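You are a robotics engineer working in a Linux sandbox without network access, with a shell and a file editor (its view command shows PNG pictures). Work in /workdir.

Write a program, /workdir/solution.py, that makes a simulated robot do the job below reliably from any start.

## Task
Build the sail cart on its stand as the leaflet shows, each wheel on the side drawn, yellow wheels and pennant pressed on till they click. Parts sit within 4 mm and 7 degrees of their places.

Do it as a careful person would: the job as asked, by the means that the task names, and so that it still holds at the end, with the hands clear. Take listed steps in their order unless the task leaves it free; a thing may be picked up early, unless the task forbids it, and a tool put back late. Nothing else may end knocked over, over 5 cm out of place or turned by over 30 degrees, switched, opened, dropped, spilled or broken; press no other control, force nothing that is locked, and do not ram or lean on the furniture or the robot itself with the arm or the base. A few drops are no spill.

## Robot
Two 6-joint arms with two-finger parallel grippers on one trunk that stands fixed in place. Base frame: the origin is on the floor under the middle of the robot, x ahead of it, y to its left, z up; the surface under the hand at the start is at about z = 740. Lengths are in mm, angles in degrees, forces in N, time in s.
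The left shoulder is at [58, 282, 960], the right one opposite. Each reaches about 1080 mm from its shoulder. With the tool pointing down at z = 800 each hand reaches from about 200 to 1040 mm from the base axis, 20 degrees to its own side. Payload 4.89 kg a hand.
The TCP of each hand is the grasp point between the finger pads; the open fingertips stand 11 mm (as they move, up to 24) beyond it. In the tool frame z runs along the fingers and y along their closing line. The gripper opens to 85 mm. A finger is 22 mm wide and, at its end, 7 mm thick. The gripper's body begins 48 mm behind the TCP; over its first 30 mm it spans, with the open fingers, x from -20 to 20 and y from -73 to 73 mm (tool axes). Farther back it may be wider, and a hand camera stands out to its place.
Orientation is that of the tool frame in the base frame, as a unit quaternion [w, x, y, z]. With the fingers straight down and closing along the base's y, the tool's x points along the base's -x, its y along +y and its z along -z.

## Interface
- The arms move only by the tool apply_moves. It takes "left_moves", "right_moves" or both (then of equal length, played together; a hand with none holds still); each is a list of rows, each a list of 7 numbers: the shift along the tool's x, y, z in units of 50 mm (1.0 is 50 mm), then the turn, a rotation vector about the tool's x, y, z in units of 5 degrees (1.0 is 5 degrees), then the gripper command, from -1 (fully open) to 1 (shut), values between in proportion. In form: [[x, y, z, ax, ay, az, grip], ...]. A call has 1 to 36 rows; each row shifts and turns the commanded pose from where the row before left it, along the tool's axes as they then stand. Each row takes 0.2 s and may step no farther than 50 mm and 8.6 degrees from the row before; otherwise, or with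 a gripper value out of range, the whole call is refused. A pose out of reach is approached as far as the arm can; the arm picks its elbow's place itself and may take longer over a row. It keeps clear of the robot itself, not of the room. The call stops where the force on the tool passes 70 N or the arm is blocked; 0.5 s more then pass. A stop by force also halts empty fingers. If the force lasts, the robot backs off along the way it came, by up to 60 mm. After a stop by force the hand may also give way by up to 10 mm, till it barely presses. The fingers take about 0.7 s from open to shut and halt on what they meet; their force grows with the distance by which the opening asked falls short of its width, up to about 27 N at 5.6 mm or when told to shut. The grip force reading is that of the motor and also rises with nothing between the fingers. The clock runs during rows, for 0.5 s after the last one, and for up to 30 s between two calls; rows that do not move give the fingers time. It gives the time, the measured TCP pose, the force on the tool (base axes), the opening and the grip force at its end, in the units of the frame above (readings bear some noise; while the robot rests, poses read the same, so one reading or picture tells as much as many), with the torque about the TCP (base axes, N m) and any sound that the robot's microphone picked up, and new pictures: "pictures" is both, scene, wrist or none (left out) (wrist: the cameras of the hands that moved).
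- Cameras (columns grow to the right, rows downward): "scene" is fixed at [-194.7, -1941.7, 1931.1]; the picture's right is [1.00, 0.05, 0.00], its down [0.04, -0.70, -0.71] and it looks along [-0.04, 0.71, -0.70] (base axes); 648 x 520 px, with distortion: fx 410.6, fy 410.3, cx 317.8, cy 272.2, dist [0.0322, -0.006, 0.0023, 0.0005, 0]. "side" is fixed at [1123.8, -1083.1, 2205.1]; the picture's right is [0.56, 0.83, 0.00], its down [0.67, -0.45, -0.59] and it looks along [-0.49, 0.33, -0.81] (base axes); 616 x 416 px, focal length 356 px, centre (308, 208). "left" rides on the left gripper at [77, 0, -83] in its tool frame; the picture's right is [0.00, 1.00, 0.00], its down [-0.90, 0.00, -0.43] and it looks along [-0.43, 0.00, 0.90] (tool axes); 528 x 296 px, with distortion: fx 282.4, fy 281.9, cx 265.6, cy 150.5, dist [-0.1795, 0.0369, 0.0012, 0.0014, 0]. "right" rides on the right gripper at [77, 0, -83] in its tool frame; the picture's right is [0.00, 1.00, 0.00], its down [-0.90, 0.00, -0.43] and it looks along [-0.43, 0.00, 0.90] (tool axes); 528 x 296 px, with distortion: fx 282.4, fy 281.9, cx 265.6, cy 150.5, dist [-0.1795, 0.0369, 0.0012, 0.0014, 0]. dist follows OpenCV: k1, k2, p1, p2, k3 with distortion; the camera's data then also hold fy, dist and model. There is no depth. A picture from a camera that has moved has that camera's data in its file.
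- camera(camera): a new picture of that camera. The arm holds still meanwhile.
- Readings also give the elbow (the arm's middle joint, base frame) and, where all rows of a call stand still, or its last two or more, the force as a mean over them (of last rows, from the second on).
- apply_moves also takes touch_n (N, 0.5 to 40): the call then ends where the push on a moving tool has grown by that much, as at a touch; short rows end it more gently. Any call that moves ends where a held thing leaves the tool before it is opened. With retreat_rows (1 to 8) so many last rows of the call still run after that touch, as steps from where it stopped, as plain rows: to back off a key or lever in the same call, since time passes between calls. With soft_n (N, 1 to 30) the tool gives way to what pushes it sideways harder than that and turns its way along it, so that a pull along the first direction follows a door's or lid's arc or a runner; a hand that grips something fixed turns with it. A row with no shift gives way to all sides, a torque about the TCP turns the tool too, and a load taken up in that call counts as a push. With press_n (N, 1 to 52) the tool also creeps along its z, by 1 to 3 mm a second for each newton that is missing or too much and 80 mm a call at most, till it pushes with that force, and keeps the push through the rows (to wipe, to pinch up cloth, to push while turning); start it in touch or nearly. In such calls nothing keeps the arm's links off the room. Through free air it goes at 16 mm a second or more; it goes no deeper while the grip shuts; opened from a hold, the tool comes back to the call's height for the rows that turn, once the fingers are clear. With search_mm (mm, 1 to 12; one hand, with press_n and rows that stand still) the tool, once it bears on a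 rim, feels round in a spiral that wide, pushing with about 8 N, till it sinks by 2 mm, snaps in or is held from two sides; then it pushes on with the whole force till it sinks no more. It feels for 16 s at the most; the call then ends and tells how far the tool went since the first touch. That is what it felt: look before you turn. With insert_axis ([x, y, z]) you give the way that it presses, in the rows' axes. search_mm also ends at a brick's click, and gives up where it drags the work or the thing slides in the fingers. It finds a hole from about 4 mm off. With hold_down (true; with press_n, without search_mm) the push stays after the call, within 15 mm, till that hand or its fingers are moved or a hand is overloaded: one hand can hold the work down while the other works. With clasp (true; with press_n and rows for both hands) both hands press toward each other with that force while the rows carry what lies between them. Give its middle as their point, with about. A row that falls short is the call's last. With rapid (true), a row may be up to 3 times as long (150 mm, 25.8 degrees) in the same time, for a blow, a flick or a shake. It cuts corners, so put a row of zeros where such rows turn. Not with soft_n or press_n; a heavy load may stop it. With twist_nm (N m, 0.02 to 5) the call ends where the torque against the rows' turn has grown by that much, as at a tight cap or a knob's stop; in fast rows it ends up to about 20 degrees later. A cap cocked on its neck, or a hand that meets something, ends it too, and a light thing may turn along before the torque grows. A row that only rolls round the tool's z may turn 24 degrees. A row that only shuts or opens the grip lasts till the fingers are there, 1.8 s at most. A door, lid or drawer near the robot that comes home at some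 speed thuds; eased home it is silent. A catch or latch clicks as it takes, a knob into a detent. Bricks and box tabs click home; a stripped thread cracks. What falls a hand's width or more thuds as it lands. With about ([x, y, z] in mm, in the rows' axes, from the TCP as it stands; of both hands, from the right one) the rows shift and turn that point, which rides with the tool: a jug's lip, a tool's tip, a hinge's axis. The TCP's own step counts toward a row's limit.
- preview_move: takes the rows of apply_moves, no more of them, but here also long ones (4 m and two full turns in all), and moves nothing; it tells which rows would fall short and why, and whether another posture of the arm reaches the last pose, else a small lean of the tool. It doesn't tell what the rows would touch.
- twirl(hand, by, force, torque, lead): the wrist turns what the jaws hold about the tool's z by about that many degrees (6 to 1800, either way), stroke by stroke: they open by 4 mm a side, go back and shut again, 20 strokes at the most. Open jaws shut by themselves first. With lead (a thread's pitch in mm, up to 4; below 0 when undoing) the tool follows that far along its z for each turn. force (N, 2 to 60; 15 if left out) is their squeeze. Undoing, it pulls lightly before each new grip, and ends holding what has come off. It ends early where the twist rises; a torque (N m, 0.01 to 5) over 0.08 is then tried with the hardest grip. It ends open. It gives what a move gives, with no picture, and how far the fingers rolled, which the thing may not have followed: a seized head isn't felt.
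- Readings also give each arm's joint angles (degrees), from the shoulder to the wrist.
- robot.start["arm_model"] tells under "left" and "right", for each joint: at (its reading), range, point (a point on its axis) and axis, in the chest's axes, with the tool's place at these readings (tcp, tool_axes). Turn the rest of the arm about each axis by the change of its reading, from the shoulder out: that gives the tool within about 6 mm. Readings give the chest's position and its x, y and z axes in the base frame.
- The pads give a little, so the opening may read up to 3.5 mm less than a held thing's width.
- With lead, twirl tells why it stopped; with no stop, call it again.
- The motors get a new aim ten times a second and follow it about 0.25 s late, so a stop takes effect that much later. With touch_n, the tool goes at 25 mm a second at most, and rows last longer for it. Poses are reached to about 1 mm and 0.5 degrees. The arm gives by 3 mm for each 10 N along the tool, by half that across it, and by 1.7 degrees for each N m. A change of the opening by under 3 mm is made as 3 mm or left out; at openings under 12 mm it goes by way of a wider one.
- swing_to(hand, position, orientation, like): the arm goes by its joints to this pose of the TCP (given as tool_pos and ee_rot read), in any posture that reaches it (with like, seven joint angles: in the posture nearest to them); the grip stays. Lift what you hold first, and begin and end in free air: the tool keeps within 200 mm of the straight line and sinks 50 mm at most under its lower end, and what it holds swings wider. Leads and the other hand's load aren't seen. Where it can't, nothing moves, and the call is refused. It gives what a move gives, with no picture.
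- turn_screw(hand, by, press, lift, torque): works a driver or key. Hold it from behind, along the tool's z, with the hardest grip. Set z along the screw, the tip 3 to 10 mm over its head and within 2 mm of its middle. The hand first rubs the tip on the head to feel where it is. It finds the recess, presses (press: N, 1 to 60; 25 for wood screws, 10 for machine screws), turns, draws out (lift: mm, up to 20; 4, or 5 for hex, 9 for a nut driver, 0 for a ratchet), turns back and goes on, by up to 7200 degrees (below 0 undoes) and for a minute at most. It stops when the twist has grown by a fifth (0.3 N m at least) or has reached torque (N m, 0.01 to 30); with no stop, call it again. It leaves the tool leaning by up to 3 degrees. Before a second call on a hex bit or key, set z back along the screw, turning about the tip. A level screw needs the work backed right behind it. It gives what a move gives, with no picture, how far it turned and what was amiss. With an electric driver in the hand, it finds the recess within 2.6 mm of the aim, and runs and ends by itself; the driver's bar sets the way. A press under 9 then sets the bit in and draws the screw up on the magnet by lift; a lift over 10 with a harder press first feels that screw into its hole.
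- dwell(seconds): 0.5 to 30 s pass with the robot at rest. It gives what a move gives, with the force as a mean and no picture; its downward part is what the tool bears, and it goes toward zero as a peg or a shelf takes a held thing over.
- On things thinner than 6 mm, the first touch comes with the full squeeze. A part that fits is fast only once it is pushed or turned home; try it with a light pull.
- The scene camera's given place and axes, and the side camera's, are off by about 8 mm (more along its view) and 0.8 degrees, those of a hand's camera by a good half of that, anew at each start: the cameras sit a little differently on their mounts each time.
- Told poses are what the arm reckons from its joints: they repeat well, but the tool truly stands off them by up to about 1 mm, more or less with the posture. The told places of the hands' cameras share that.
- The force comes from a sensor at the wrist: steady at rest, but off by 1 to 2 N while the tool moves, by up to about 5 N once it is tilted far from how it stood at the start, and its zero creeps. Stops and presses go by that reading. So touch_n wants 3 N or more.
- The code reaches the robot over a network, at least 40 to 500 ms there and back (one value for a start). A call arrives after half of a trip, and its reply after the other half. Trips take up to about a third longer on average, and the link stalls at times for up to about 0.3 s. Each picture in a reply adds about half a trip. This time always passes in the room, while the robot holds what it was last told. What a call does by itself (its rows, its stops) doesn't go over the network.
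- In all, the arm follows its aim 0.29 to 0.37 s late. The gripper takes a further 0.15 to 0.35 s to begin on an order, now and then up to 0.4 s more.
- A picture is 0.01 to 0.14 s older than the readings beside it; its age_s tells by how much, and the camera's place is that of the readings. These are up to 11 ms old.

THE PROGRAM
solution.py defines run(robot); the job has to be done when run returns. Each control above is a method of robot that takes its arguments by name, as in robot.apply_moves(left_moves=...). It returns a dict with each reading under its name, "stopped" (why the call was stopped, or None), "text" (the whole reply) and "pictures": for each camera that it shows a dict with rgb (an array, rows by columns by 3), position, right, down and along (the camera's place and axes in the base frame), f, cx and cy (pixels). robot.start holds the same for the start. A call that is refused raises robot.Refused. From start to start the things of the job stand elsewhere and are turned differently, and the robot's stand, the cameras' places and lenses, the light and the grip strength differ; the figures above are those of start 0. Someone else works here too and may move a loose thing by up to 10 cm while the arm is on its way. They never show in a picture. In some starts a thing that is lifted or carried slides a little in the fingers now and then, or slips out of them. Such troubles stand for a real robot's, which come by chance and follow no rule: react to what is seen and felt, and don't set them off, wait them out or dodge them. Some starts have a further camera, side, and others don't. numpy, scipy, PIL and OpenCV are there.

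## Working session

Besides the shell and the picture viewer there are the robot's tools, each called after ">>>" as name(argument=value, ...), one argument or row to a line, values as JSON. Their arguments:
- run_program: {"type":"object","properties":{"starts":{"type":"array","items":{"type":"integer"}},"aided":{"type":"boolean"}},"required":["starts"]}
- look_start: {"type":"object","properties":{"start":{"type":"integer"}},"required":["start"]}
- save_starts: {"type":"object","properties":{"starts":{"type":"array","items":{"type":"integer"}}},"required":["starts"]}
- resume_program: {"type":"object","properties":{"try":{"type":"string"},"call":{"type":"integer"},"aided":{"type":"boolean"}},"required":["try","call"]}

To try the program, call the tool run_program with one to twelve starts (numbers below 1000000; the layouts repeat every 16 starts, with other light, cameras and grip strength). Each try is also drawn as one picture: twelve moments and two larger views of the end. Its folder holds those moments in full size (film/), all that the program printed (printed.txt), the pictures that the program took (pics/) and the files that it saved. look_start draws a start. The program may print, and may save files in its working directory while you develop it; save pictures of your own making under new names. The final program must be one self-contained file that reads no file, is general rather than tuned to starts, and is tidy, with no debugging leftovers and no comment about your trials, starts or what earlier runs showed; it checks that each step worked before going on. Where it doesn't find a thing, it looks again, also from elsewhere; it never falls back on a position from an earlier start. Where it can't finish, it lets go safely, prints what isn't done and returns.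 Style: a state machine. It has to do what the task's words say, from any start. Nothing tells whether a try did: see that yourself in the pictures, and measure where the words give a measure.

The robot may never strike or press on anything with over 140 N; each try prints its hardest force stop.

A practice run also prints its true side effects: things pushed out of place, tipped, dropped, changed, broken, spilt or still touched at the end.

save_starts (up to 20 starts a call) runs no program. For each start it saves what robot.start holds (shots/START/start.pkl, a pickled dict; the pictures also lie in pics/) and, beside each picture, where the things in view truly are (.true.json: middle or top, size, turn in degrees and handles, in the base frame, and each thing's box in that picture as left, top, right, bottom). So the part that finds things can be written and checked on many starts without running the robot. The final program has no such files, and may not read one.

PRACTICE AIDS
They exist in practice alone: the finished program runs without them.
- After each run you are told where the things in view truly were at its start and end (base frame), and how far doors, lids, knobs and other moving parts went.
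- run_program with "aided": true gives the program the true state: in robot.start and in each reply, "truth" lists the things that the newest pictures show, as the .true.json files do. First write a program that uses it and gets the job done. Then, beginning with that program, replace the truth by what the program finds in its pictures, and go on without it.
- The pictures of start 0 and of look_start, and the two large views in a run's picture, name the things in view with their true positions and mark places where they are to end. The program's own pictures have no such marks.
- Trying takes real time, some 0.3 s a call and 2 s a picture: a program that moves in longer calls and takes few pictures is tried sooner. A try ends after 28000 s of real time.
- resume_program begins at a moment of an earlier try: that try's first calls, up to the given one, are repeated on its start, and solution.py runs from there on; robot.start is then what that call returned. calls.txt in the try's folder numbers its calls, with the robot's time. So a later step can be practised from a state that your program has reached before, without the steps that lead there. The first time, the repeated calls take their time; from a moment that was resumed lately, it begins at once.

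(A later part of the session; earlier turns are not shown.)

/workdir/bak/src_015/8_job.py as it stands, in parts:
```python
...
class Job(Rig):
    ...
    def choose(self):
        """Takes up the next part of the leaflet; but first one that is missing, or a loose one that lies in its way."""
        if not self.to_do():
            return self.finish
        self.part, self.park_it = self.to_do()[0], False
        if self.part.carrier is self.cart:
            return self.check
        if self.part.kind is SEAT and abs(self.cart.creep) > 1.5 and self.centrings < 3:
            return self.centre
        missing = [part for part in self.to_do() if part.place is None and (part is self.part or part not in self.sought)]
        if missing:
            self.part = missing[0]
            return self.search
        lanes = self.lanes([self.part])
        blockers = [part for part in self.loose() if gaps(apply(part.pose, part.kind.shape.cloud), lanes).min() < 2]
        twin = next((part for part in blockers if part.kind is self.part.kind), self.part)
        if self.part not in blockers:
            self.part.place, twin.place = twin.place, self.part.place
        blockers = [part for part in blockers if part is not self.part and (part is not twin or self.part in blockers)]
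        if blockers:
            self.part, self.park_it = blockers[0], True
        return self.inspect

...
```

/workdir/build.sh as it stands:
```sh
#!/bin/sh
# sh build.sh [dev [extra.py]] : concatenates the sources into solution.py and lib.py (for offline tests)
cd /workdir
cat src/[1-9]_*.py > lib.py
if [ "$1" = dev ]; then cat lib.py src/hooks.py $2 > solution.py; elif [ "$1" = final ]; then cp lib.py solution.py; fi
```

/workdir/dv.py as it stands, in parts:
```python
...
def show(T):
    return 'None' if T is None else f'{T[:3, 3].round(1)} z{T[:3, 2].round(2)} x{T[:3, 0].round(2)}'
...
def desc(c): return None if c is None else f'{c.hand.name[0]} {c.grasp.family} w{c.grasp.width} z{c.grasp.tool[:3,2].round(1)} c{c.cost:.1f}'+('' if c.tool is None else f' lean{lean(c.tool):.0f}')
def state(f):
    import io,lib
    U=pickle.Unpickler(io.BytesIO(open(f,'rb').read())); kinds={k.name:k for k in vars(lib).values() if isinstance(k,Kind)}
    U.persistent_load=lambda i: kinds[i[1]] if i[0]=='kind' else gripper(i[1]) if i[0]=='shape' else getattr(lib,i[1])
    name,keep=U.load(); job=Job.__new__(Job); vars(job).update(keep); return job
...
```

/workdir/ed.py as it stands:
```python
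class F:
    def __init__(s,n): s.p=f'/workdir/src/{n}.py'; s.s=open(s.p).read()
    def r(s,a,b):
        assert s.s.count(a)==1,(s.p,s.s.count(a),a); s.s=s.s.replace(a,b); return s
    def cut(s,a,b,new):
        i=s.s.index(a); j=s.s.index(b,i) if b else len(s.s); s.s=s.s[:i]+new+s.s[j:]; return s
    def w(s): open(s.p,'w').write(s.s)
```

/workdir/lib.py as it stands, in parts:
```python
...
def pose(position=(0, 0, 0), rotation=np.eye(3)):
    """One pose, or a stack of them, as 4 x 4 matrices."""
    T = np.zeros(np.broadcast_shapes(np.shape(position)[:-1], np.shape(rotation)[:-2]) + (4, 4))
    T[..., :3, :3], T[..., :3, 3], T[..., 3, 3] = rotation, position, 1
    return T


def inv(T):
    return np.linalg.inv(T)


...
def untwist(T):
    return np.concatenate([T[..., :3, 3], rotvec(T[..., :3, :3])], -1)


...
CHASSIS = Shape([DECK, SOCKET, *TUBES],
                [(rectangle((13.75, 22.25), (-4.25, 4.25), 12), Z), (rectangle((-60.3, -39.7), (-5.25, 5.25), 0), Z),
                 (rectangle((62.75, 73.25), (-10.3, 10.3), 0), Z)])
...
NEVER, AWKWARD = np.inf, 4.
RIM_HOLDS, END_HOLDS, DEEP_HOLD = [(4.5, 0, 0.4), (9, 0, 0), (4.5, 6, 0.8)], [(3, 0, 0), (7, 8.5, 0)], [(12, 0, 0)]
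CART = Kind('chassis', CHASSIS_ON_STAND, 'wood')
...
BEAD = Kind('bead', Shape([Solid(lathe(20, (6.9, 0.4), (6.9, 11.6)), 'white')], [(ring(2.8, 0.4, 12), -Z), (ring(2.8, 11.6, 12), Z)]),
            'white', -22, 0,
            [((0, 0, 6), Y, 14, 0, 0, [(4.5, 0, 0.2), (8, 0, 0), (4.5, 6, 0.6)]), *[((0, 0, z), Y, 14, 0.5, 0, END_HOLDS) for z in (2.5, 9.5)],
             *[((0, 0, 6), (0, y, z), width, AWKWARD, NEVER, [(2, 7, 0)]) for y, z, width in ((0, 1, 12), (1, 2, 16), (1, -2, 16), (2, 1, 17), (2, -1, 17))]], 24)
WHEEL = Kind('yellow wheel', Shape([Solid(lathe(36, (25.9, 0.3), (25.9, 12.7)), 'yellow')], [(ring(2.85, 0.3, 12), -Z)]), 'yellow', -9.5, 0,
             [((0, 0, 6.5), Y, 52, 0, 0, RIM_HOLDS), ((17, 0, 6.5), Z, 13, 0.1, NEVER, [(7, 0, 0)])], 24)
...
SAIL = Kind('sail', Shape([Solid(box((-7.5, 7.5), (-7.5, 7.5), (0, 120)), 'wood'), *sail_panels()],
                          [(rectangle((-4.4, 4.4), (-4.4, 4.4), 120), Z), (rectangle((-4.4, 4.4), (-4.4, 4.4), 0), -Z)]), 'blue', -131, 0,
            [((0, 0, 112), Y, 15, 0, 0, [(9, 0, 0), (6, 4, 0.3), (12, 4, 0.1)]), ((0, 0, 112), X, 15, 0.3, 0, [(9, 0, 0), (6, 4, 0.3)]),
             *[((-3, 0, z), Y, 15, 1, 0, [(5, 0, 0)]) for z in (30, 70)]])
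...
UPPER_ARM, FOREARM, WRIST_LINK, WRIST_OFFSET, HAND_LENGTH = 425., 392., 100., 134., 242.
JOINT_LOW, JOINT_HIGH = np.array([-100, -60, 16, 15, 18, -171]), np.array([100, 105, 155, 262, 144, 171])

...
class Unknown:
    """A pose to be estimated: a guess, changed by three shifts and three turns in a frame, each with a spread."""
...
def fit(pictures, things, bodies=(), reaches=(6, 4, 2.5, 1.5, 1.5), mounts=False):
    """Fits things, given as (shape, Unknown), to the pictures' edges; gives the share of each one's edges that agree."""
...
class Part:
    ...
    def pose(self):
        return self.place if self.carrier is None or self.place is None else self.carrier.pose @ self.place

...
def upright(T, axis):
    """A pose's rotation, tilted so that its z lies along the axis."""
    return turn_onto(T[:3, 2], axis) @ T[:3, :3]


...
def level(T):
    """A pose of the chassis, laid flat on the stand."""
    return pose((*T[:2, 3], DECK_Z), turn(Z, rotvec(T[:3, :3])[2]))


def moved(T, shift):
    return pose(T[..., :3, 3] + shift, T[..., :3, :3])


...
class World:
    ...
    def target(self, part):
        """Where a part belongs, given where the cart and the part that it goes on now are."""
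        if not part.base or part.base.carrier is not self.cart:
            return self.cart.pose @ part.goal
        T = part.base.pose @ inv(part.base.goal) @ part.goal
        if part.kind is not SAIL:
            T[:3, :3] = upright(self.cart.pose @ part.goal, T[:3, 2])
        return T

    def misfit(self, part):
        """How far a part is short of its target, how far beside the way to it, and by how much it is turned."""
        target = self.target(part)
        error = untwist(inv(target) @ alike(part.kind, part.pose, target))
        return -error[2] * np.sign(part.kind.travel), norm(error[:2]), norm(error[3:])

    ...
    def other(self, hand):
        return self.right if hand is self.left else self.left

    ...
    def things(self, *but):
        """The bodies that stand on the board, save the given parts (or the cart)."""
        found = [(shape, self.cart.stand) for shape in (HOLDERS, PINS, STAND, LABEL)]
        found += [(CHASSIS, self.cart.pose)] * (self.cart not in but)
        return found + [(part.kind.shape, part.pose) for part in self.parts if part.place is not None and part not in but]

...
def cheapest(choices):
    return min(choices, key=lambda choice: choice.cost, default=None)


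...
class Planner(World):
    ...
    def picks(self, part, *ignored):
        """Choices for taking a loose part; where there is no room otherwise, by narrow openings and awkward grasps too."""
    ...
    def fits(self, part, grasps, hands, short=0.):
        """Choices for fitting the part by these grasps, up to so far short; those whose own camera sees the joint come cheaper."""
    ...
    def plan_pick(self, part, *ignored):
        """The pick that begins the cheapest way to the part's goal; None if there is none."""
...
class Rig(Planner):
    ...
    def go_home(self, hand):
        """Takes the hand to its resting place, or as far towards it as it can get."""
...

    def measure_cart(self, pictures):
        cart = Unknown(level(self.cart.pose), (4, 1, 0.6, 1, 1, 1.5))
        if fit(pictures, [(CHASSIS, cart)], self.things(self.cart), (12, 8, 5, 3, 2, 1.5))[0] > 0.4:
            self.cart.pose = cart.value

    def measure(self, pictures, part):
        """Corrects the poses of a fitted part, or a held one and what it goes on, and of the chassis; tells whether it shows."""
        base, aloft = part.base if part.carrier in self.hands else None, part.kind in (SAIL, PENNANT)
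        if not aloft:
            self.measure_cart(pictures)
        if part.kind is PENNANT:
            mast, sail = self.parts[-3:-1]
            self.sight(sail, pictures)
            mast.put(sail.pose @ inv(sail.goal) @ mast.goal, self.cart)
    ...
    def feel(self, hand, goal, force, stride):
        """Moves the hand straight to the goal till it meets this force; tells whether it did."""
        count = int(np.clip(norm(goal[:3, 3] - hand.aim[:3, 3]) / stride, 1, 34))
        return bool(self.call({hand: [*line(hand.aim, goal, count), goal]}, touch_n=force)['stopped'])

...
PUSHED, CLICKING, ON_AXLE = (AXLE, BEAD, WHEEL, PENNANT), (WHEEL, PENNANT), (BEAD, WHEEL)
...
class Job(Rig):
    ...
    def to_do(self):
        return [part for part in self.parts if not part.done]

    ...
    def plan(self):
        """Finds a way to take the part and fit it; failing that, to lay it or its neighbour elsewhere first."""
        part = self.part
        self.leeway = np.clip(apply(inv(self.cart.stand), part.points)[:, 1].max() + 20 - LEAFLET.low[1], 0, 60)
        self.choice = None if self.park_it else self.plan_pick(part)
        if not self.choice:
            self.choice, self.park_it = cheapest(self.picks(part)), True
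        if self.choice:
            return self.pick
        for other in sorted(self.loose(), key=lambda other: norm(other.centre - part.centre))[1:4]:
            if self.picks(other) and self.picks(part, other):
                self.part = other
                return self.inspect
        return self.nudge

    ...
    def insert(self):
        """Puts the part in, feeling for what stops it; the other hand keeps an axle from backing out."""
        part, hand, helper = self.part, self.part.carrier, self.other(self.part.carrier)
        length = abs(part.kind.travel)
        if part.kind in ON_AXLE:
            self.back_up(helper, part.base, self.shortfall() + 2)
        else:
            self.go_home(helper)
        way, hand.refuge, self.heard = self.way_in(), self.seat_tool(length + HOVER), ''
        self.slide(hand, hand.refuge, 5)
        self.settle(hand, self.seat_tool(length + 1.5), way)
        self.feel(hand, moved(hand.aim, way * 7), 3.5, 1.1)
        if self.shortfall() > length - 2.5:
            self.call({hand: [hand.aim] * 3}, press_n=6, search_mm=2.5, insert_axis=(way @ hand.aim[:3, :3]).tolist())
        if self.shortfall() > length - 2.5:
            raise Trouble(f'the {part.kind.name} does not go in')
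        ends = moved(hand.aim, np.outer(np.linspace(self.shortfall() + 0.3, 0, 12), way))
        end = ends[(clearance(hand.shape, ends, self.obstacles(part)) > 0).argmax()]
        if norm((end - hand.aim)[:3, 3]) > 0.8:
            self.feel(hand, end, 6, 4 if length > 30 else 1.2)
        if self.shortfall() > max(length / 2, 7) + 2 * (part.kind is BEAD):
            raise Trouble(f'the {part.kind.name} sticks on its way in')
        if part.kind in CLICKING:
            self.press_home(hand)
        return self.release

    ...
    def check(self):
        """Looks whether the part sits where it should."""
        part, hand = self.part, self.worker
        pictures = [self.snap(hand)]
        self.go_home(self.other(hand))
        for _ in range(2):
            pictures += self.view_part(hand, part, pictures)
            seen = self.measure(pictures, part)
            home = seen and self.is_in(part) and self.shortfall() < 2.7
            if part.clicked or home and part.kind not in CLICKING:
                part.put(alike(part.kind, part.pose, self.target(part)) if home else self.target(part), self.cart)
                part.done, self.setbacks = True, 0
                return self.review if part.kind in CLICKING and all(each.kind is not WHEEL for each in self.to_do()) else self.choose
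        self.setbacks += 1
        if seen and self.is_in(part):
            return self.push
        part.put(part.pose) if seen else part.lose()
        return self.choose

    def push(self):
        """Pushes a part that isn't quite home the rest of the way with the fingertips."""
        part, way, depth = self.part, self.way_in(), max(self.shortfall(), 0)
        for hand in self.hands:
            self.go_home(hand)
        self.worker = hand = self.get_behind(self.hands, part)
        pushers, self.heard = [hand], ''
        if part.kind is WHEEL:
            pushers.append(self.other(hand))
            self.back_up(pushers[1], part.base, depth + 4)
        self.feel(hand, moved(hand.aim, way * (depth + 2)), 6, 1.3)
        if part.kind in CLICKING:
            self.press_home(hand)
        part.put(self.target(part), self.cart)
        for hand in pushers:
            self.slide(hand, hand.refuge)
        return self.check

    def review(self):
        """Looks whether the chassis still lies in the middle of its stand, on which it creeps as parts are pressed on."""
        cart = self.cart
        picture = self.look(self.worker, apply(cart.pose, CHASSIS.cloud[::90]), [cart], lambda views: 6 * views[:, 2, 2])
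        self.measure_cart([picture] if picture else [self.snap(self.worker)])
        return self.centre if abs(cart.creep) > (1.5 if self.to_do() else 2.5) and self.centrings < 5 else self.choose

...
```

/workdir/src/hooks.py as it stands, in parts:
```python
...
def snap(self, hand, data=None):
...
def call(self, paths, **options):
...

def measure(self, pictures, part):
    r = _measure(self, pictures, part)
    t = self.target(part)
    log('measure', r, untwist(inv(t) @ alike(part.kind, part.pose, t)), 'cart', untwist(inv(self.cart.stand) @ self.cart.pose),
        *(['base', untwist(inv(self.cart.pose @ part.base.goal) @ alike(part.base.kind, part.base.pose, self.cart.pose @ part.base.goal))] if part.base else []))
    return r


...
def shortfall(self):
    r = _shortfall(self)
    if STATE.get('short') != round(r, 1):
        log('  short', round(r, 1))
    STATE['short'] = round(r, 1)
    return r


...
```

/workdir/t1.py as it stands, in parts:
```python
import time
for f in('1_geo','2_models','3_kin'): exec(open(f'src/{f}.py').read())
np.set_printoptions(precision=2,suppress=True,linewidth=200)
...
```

```bash
cd /workdir; cp -r src bak/src_016; cat > e.py <<'EOF'
from ed import F
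F('3_kin').r("np.array([100, 105, 155, 262, 144, 171])","np.array([60, 105, 155, 262, 144, 171])").w()
F('2_models').r("[(3, 0, 0), (7, 8.5, 0)], [(12, 0, 0)]","[(3, 0, 0), (7, 8.5, 0), (5, 8.5, 0.3)], [(12, 0, 0)]").w()
F('5_world').r("""        if part.kind is not SAIL:
            T[:3, :3] = upright(""","""        if part.kind is BEAD:
            T = moved(T, T[:3, 2] * self.misfit(part.base)[0])
        if part.kind is not SAIL:
            T[:3, :3] = upright(""").w()
F('7_rig').cut("    def measure_cart(self","    def measure(self",'''    def measure_cart(self, pictures):
        """Corrects the chassis' pose, allowing that it may have slid a good way along its stand."""
        best, known = 0.37, self.cart.pose
        found = known
        for shift in 0, -7, 7, -14, 14:
            self.cart.pose = level(known) @ pose(shift * X)
            cart = Unknown(self.cart.pose, (4, 1, 0.6, 1, 1, 1.5))
            share = fit(pictures, [(CHASSIS, cart)], self.things(self.cart), (12, 8, 5, 3, 2, 1.5))[0]
            if share > best + 0.03:
                best, found = share, cart.value
        self.cart.pose = found

''').w()
F('8_job').r("""        self.feel(hand, moved(hand.aim, way * 7), 3.5, 1.1)
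        if self.shortfall() > length - 2.5:
            self.call(""","""        for force in 3.5, 4.5:
            if self.shortfall() > length - 2.5:
                self.feel(hand, moved(hand.aim, way * (self.shortfall() - length + 5.5)), force, 1.1)
        if self.shortfall() > length - 2.5:
            self.call(""").r("""            self.choice, self.park_it = cheapest(self.picks(part)), True
""","""            self.setbacks += not self.park_it
            self.choice, self.park_it = cheapest(self.picks(part)), True
""").r("""        part, hand = self.part, self.worker
        pictures = [self.snap(hand)]
        self.go_home(self.other(hand))
""","""        part, hand = self.part, self.worker
        pictures, slack = [self.snap(hand)], 2.7 + 3 * min(self.setbacks, 4) * (part.kind is BEAD)
        self.go_home(self.other(hand))
""").r("self.shortfall() < 2.7\n","self.shortfall() < slack\n").r("""                part.done, self.setbacks = True, 0
                return self.review if part.kind in CLICKING and all(each.kind is not WHEEL for each in self.to_do()) else self.choose
""","""                part.done, self.setbacks, self.centrings = True, 0, 0
                last_click = part.kind in CLICKING and all(each.kind is not WHEEL for each in self.to_do())
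                return self.review if last_click or abs(self.cart.creep) > 6 else self.choose
""").r("self.centrings < 5","self.centrings < 3").r("""        if part.kind is WHEEL:
            pushers.append(""","""        if part.kind in ON_AXLE:
            pushers.append(""").w()
EOF
python3 e.py; sh build.sh dev; cat dv.py; cat src/hooks.py
```

```text
# offline helpers
from lib import *
import pickle,json,glob,time
np.set_printoptions(precision=2,suppress=True,linewidth=200)
def truth(s):
    th={}
    for f in glob.glob(f'shots/{s}/pics/*.true.json'):
        for t in json.load(open(f))['things']: th[(t['name'],tuple(t['centre']))]=t
    return list(th.values())
def rd(r,h):
    q=r[h+'_ee_rot']; return pose(r[h+'_tool_pos'],Rotation.from_quat([*q[1:],q[0]]).as_matrix())
def draw(p,items,centre=None,half=60,size=400,gamma=0.8,flip=True):
    if centre is None: o=np.zeros(2); sc=size/CANVAS[0]; wh=(size,int(CANVAS[1]*sc))
    else: o=p.project(np.array(centre,float))-half; sc=size/(2*half); wh=(size,size)
    im=cv2.warpAffine(p.rgb,np.c_[np.eye(2),-o]*sc,wh,flags=cv2.INTER_CUBIC)
    im=np.ascontiguousarray((np.clip(im/255,0,1)**gamma*255).astype('uint8'))
    for sh,T in items:
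        P=sh.visible(apply(inv(T),p.eye),max(2.,5/sc)/282)[0]; W=apply(T,P)
        if not len(W): continue
        W=W[p.shows(W,[i for i in items if i[1] is not T],-0.3)]
        for u in (p.project(W)-o)*sc:
            if abs(u).max()<5000: cv2.circle(im,(int(u[0]*16),int(u[1]*16)),14,(255,0,255),-1,cv2.LINE_AA,4)
    return np.ascontiguousarray(im[::-1,::-1]) if flip else im
def label(im,t):
    cv2.putText(im,t,(3,14),0,0.45,(0,0,0),3); cv2.putText(im,t,(3,14),0,0.45,(255,255,0),1); return im
def tile(ims,cols,out='v/a.png'):
    h=max(i.shape[0] for i in ims);w=max(i.shape[1] for i in ims)
    M=np.zeros((h*((len(ims)+cols-1)//cols),w*cols,3),'uint8')
    for k,i in enumerate(ims): M[k//cols*h:k//cols*h+i.shape[0],k%cols*w:k%cols*w+i.shape[1]]=i
    cv2.imwrite(out,M[:,:,::-1])
class Still:
    def __init__(s,st): s.start=st
def restore(w,rig=None):
    if rig is None:
        rig=Rig(Still(pickle.load(open('shots/0/start.pkl','rb'))))
    if w['cart'] is not None: rig.cart=Cart(w['cart'][1]); rig.cart.pose=w['cart'][0]
    rig.surveyed=w['surveyed']
    for h,(T,aim,op,order,ch,gain,off) in zip(rig.hands,w['hands']):
        h.pose,h.aim,h.opening,h.order=T,aim,op,order; h.camera.mount.change=ch.copy(); h.camera.gain=gain; h.camera.offset=off
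    for p,(place,car,last,goal) in zip(rig.parts,w['parts']):
        p.place,p.last_seen,p.goal=place,last,goal; p.carrier={None:None,'left':rig.left,'right':rig.right,'cart':rig.cart}[car]
    return rig
def loadpic(f,rig):
    d=pickle.load(open(f,'rb')); data=dict(d['data']); data['rgb']=cv2.imdecode(data['rgb'],1)
    h=rig.left if d['hand']=='left' else rig.right
    p=Picture(data,h.camera,[(gripper(round(np.clip(x[2],0,85))),x[0]) for x in d['world']['hands']]); p.world=d['world']; p.hand=d['hand']; p.name=f[-7:-4]; p.call=d['call']
    return p
def show(T):
    return 'None' if T is None else f'{T[:3, 3].round(1)} z{T[:3, 2].round(2)} x{T[:3, 0].round(2)}'
SURVEYS={int(d.split('start')[1]):d for d in sorted(glob.glob('runs/00[78]_start*'))}
EXTRA={1:[('axle bead',(497,335,757)),('axle bead',(460,316,757))],14:[('mast pennant',(846,-249,756))]}
def truths(s): return [(t['name'],tuple(t['centre'])) for t in truth(s)]+EXTRA.get(s,[])
def survey(s):
    rig=restore(pickle.load(open(f'{SURVEYS[s]}/world.pkl','rb')))
    for p in rig.parts: p.place=None
    return rig,[loadpic(f,rig) for f in sorted(glob.glob(f'{SURVEYS[s]}/p*.pkl'))[12:]]
def world(s):
    rig=restore(pickle.load(open(f'{SURVEYS[s]}/world.pkl','rb')))
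    for p,T in zip(rig.parts,pickle.load(open(f'v/w{s}.pkl','rb'))):
        p.place=T
        if T is None and p.kind is SAIL: p.place=rig.cart.stand@HOMES[SAIL]
        if p.place is not None: p.put(rig.grounded(p.kind,p.place))
    rig.surveyed=True
    for h in rig.hands: h.pose=h.aim=h.home
    return rig
def desc(c): return None if c is None else f'{c.hand.name[0]} {c.grasp.family} w{c.grasp.width} z{c.grasp.tool[:3,2].round(1)} c{c.cost:.1f}'+('' if c.tool is None else f' lean{lean(c.tool):.0f}')
def state(f):
    import io,lib
    U=pickle.Unpickler(io.BytesIO(open(f,'rb').read())); kinds={k.name:k for k in vars(lib).values() if isinstance(k,Kind)}
    U.persistent_load=lambda i: kinds[i[1]] if i[0]=='kind' else gripper(i[1]) if i[0]=='shape' else getattr(lib,i[1])
    name,keep=U.load(); job=Job.__new__(Job); vars(job).update(keep); return job
Rig.can_follow=lambda s,h,p: True


# ---------------------------------------------------------------- development hooks
import pickle, time, traceback
np.set_printoptions(precision=2, suppress=True, linewidth=220)
LOG = open('log.txt', 'w')
T0 = time.time()
STATE = {'n': 0, 'calls': 0, 't': 0}


def log(*a):
    __import__('builtins').print(f"[{STATE['calls']} t{STATE['t']:.0f} w{time.time() - T0:.0f}]", *a, file=LOG, flush=True)


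def show(T):
    return 'None' if T is None else f'{T[:3, 3].round(1)} z{T[:3, 2].round(2)} x{T[:3, 0].round(2)}'


def dump_world(self):
    return dict(cart=None if self.cart is None else (self.cart.pose, self.cart.stand), surveyed=self.surveyed,
                parts=[(p.place, None if p.carrier is None else getattr(p.carrier, 'name', 'cart'), p.last_seen, p.goal) for p in self.parts],
                hands=[(h.pose, h.aim, h.opening, h.order, h.camera.mount.change.copy(), h.camera.gain, h.camera.offset) for h in self.hands])


_snap, _call = Rig.snap, Rig.call


def snap(self, hand, data=None):
    if data is None:
        data = self.robot.camera(camera=hand.name)['pictures'][hand.name]
        STATE['calls'] += 1
    p = _snap(self, hand, data)
    p.n = STATE['n']
    data = dict(data)
    data['rgb'] = cv2.imencode('.png', data['rgb'])[1]
    pickle.dump(dict(data=data, hand=hand.name, world=dump_world(self), call=STATE['calls']), open(f'p{p.n:03d}.pkl', 'wb'))
    log('pic', p.n, hand.name)
    STATE['n'] += 1
    return p


def call(self, paths, **options):
    goal = {h: p[-1] for h, p in paths.items()}
    apply_moves, box = self.robot.apply_moves, {}
    STATE['calls'] += 1
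    try:
        box['r'] = _call(self, paths, **options)
        return box['r']
    finally:
        r = box.get('r', {})
        STATE['t'] = r.get('t', STATE['t'])
        for h in paths:
            log('  mv', h.name[0], len(paths[h]), options or '', h.pose[:3, 3], 'err', h.pose[:3, 3] - goal[h][:3, 3],
                round(float(norm(rotvec(h.pose[:3, :3].T @ goal[h][:3, :3]))), 1), 'F', h.force, 'op', h.opening)
        extra = [l for l in r.get('text', '').split('\n') if l and not l.startswith(('left_', 'right_', 'chest', 't:')) and 'joints allow' not in l]
        if extra:
            log('  TEXT', ' | '.join(extra))


Rig.snap, Rig.call = snap, call


def traced(owner, name, brief=lambda r: ''):
    f = owner[name] if isinstance(owner, dict) else getattr(owner, name)

    def g(*a, **k):
        t = time.time()
        r = f(*a, **k)
        log(name, *[getattr(getattr(x, 'kind', x), 'name', '') for x in a if hasattr(getattr(x, 'kind', x), 'name')], brief(r), f'({time.time() - t:.1f}s)')
        return r
    if isinstance(owner, dict):
        owner[name] = g
    else:
        setattr(owner, name, g)


traced(globals(), 'recognise', lambda r: f'{r[0]:.2f} {show(r[1])}')
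traced(World, 'way_to_view', lambda r: None if r is None else len(r))
traced(globals(), 'relocate', lambda r: f'{r[0]:.2f} {show(r[1])}')


def desc(c):
    if c is None:
        return None
    return f'{c.hand.name[0]} {c.grasp.family} w{c.grasp.width} z{c.grasp.tool[:3, 2].round(1)} c{c.cost:.1f}' + ('' if c.tool is None else f' lean{lean(c.tool):.0f}')


traced(Planner, 'plan_pick', desc)
traced(Planner, 'presses', lambda r: [desc(c) for c in r[:2]])
traced(Planner, 'plan_carry', lambda r: r and (desc(r[0]), r[1] and desc(r[1].taker)))
_sight = Rig.sight


def sight(self, part, pictures):
    before = part.pose
    r = _sight(self, part, pictures)
    frame = part.carrier.pose if part.carrier in self.hands else np.eye(4)
    log('   moved', frame[:3, :3].T @ (apply(part.pose, part.kind.centre) - apply(before, part.kind.centre)), frame[:3, :3].T @ rotvec(part.pose[:3, :3] @ before[:3, :3].T),
        [p.n for p in pictures])
    return r


Rig.sight = sight
_can = Rig.can_follow


def can_follow(self, hand, path):
    r = _can(self, hand, path)
    STATE['calls'] += bool(path) * PREVIEW_COUNTS
    if not r:
        log('  REFUSED', hand.name, joints_for(hand.name, path[-1]))
    return r


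Rig.can_follow = can_follow
PREVIEW_COUNTS = 1
RESUME = None
STATES = list(vars(Job))[list(vars(Job)).index('survey'):]
STATES = [n for n in STATES if callable(getattr(Job, n))]
_measure = Rig.measure


def measure(self, pictures, part):
    r = _measure(self, pictures, part)
    t = self.target(part)
    log('measure', r, untwist(inv(t) @ alike(part.kind, part.pose, t)), 'cart', untwist(inv(self.cart.stand) @ self.cart.pose),
        *(['base', untwist(inv(self.cart.pose @ part.base.goal) @ alike(part.base.kind, part.base.pose, self.cart.pose @ part.base.goal))] if part.base else []))
    return r


Rig.measure = measure
_shortfall = Job.shortfall


def shortfall(self):
    r = _shortfall(self)
    if STATE.get('short') != round(r, 1):
        log('  short', round(r, 1))
    STATE['short'] = round(r, 1)
    return r


Job.shortfall = shortfall
traced(Rig, 'still_there', lambda r: r)
_mc = Rig.measure_cart
Rig.measure_cart = lambda self, p: (_mc(self, p), log('  creep', round(self.cart.creep, 1)))
traced(Planner, 'parking', show)
traced(World, 'route', lambda r: None if r is None else len(r))


def staged(name):
    f = getattr(Job, name)

    def g(self):
        log('STATE', name, self.part and f'{self.part.kind.name}#{self.parts.index(self.part)}')
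        robot, self.robot = self.robot, None
        keep = {}
        for k, v in vars(self).items():
            keep[k] = v
        import io
        buf = io.BytesIO()
        P = pickle.Pickler(buf)
        P.persistent_id = lambda o: ('kind', o.name) if isinstance(o, Kind) else ('shape', next((w for w in range(86) if gripper(w) is o), 0)) if isinstance(o, Shape) else \
            ('cls', o.__name__) if isinstance(o, type) and globals().get(o.__name__) is o and o.__module__ == Job.__module__ else None
        pics = keep.get('pictures')
        keep['pictures'] = []
        P.dump((name, keep))
        self.robot = robot
        open(f's{STATE["calls"]:04d}_{name}.pkl', 'wb').write(buf.getvalue())
        try:
            return f(self)
        except Trouble as t:
            log('TROUBLE', t)
            STATE['troubles'] = STATE.get('troubles', 0) + 1
            if self.setbacks >= globals().get('MAX_SETBACKS', 5):
                raise SystemExit
            raise
        except Exception:
            log('BUG', traceback.format_exc())
            raise SystemExit
    g.__name__ = name
    setattr(Job, name, g)


for _n in STATES:
    staged(_n)


def unpack(blob):
    import io
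    U = pickle.Unpickler(io.BytesIO(blob))
    kinds = {k.name: k for k in globals().values() if isinstance(k, Kind)}
    U.persistent_load = lambda i: kinds[i[1]] if i[0] == 'kind' else gripper(i[1]) if i[0] == 'shape' else globals()[i[1]]
    return U.load()


def run(robot):
    try:
        if RESUME:
            job = Job.__new__(Job)
            name, keep = unpack(RESUME[1])
            vars(job).update(keep)
            job.robot = robot
            STATE['calls'] = RESUME[0]
            job.survey = getattr(job, name)
            if 'experiment' in globals():
                return experiment(job)
        else:
            job = Job(robot)
        job.run()
    except (Exception, SystemExit):
        log(traceback.format_exc())
```

```bash
cd /workdir; cat > t20.py <<'EOF'
from dv import *
import sys
for f in sys.argv[1:]:
    j=state(f); p=j.part
    print(p.kind.name,show(p.pose),j.setbacks,j.leeway)
    t=time.time(); starts=j.picks(p); fin=j.fits(p,p.kind.grasps,j.hands); print(len(starts),len(fin),time.time()-t)
    print(untwist(inv(j.cart.pose@p.goal)@j.target(p)))
    t=time.time(); print(desc(j.plan_pick(p)),time.time()-t)
EOF
python3 t20.py runs/016_start30/s0376_plan.pkl runs/016_start34/s0326_plan.pkl; cat t18.py
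```

```text
bead [815.2 489.7 757.7] z[ 0.09 -1.   -0.01] x[-0.26 -0.03  0.97] 0 0.0
46 62 4.0588343143463135
[ 0.41 -0.34 -0.01  0.7   0.1   0.  ]
l (1, 5, 8.5) w14 z[-1.  0. -0.] c2.3 lean0 4.203060626983643
bead [909.4 413.8 758. ] z[-0.99  0.12 -0.  ] x[-0.03 -0.26  0.97] 0 13.19149367378759
36 66 2.685051679611206
[ 0.43 -0.71 -0.01  0.9   0.31  0.  ]
l (1, 5, 8.5) w14 z[-1.  0. -0.] c2.1 lean0 3.8353431224823
# Monte Carlo: which resting poses on open board have no plan
from dv import *
import sys
s,n=int(sys.argv[1]),int(sys.argv[2])
for idx in map(int,sys.argv[3:]):
    w=world(s); rng=np.random.default_rng(1)
    for i,p in enumerate(w.parts):
        if i<idx: p.put(w.target(p),w.cart); p.done=True
        elif p.kind not in HOMES: p.lose()
    p=w.parts[idx]; k=p.kind; t=time.time()
    for up in k.rests:
        res=[]
        while len(res)<n:
            R=turn(Z,rng.uniform(0,360))@turn_onto(up,Z); xy=rng.uniform((-330,-120),(330,120))
            h=((k.centre-k.shape.points)@R[2]).max()
            T=w.cart.stand@pose(np.r_[xy,-48+h+0.3]-R@k.centre,R)
            if clearance(k.shape,T[None],w.things(p),20)[0]<19: continue
            p.put(T); w.leeway=np.clip(apply(inv(w.cart.stand), p.points)[:, 1].max() + 20 - LEAFLET.low[1], 0, 60)
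            c=w.plan_pick(p); res.append('%.1f'%c.cost if c else 'PICK' if w.picks(p) else 'NONE%s'%xy.round())
        print(k.name,up.round(2),res,'%.0fs'%(time.time()-t),flush=True)
```

```bash
cd /workdir; (timeout 500 python3 t18.py 3 12 2 3 > v/t18a.txt 2>&1 &); timeout 500 python3 t18.py 14 12 2 3; cat v/t18a.txt; cat t8.py
```

```text
bead [0. 0. 1.] ['0.5', '0.5', '0.5', '0.5', '0.5', '0.5', '0.5', '0.5', '0.5', '0.5', '0.5', '0.5'] 85s
bead [ 0.  0. -1.] ['0.5', '0.5', '0.5', '0.5', '0.5', '0.5', '0.5', '0.5', '0.5', '0.5', '0.5', '1.0'] 162s
bead [ 1.  0. -0.] ['2.0', '2.0', '2.0', '2.0', '2.3', 'PICK', '2.0', '2.0', '2.0', '2.0', '2.0', '2.0'] 251s
bead [0. 0. 1.] ['0.5', '0.5', '0.5', '0.5', '0.5', '0.5', '0.5', '0.5', '0.5', '0.5', '0.5', '0.5'] 79s
bead [ 0.  0. -1.] ['0.5', '0.5', '0.5', '0.5', '0.5', '0.5', '0.5', '0.5', '0.5', '0.5', '0.5', '1.0'] 156s
bead [ 1.  0. -0.] ['2.0', '2.0', '2.0', '2.0', '2.3', 'PICK', '2.0', '2.0', '2.0', '2.0', '2.0', '2.0'] 238s
bead [0. 0. 1.] ['0.5', '0.5', '0.5', '0.5', '0.5', '0.5', '0.5', '0.5', '0.5', '0.5', '0.5', '0.5'] 81s
bead [ 0.  0. -1.] ['0.5', '0.5', '0.5', '0.5', '0.5', '0.5', '0.5', '0.5', '0.5', '0.5', '0.5', '1.0'] 156s
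bead [ 1.  0. -0.] ['2.0', '2.0', '2.0', '2.0', '2.3', 'PICK', '2.0', '2.0', '2.0', '2.0', '2.0', '2.0'] 244s
bead [0. 0. 1.] ['0.5', '0.5', '0.5', '0.5', '0.5', '0.5', '0.5', '0.5', '0.5', '0.5', '0.5', '0.5'] 89s
bead [ 0.  0. -1.] ['0.5', '0.5', '0.5', '0.5', '0.5', '0.5', '0.5', '0.5', '0.5', '0.5', '0.5', '1.0'] 174s
from dv import *
import sys
for s in map(int,sys.argv[1:]):
    w=world(s); print('start',s,show(w.cart.stand))
    print('  home',[ (float(strain(h.name,h.home)), w.room_now(h,h.home[None])) for h in w.hands])
    for i,p in enumerate(w.parts):
        t=time.time()
        if p.place is None: print('  ',i,p.kind.name,'missing')
        else:
            w.leeway=np.clip(apply(inv(w.cart.stand), p.points)[:, 1].max() + 20 - LEAFLET.low[1], 0, 60); c=w.plan_pick(p)
            if p.kind is BEAD or c is None or time.time()-t>8: print('  ',i,p.kind.name,desc(c),len(w.picks(p)),'%.1fs'%(time.time()-t), apply(inv(w.cart.stand),p.centre))
        p.put(w.target(p),w.cart); p.done=True
```

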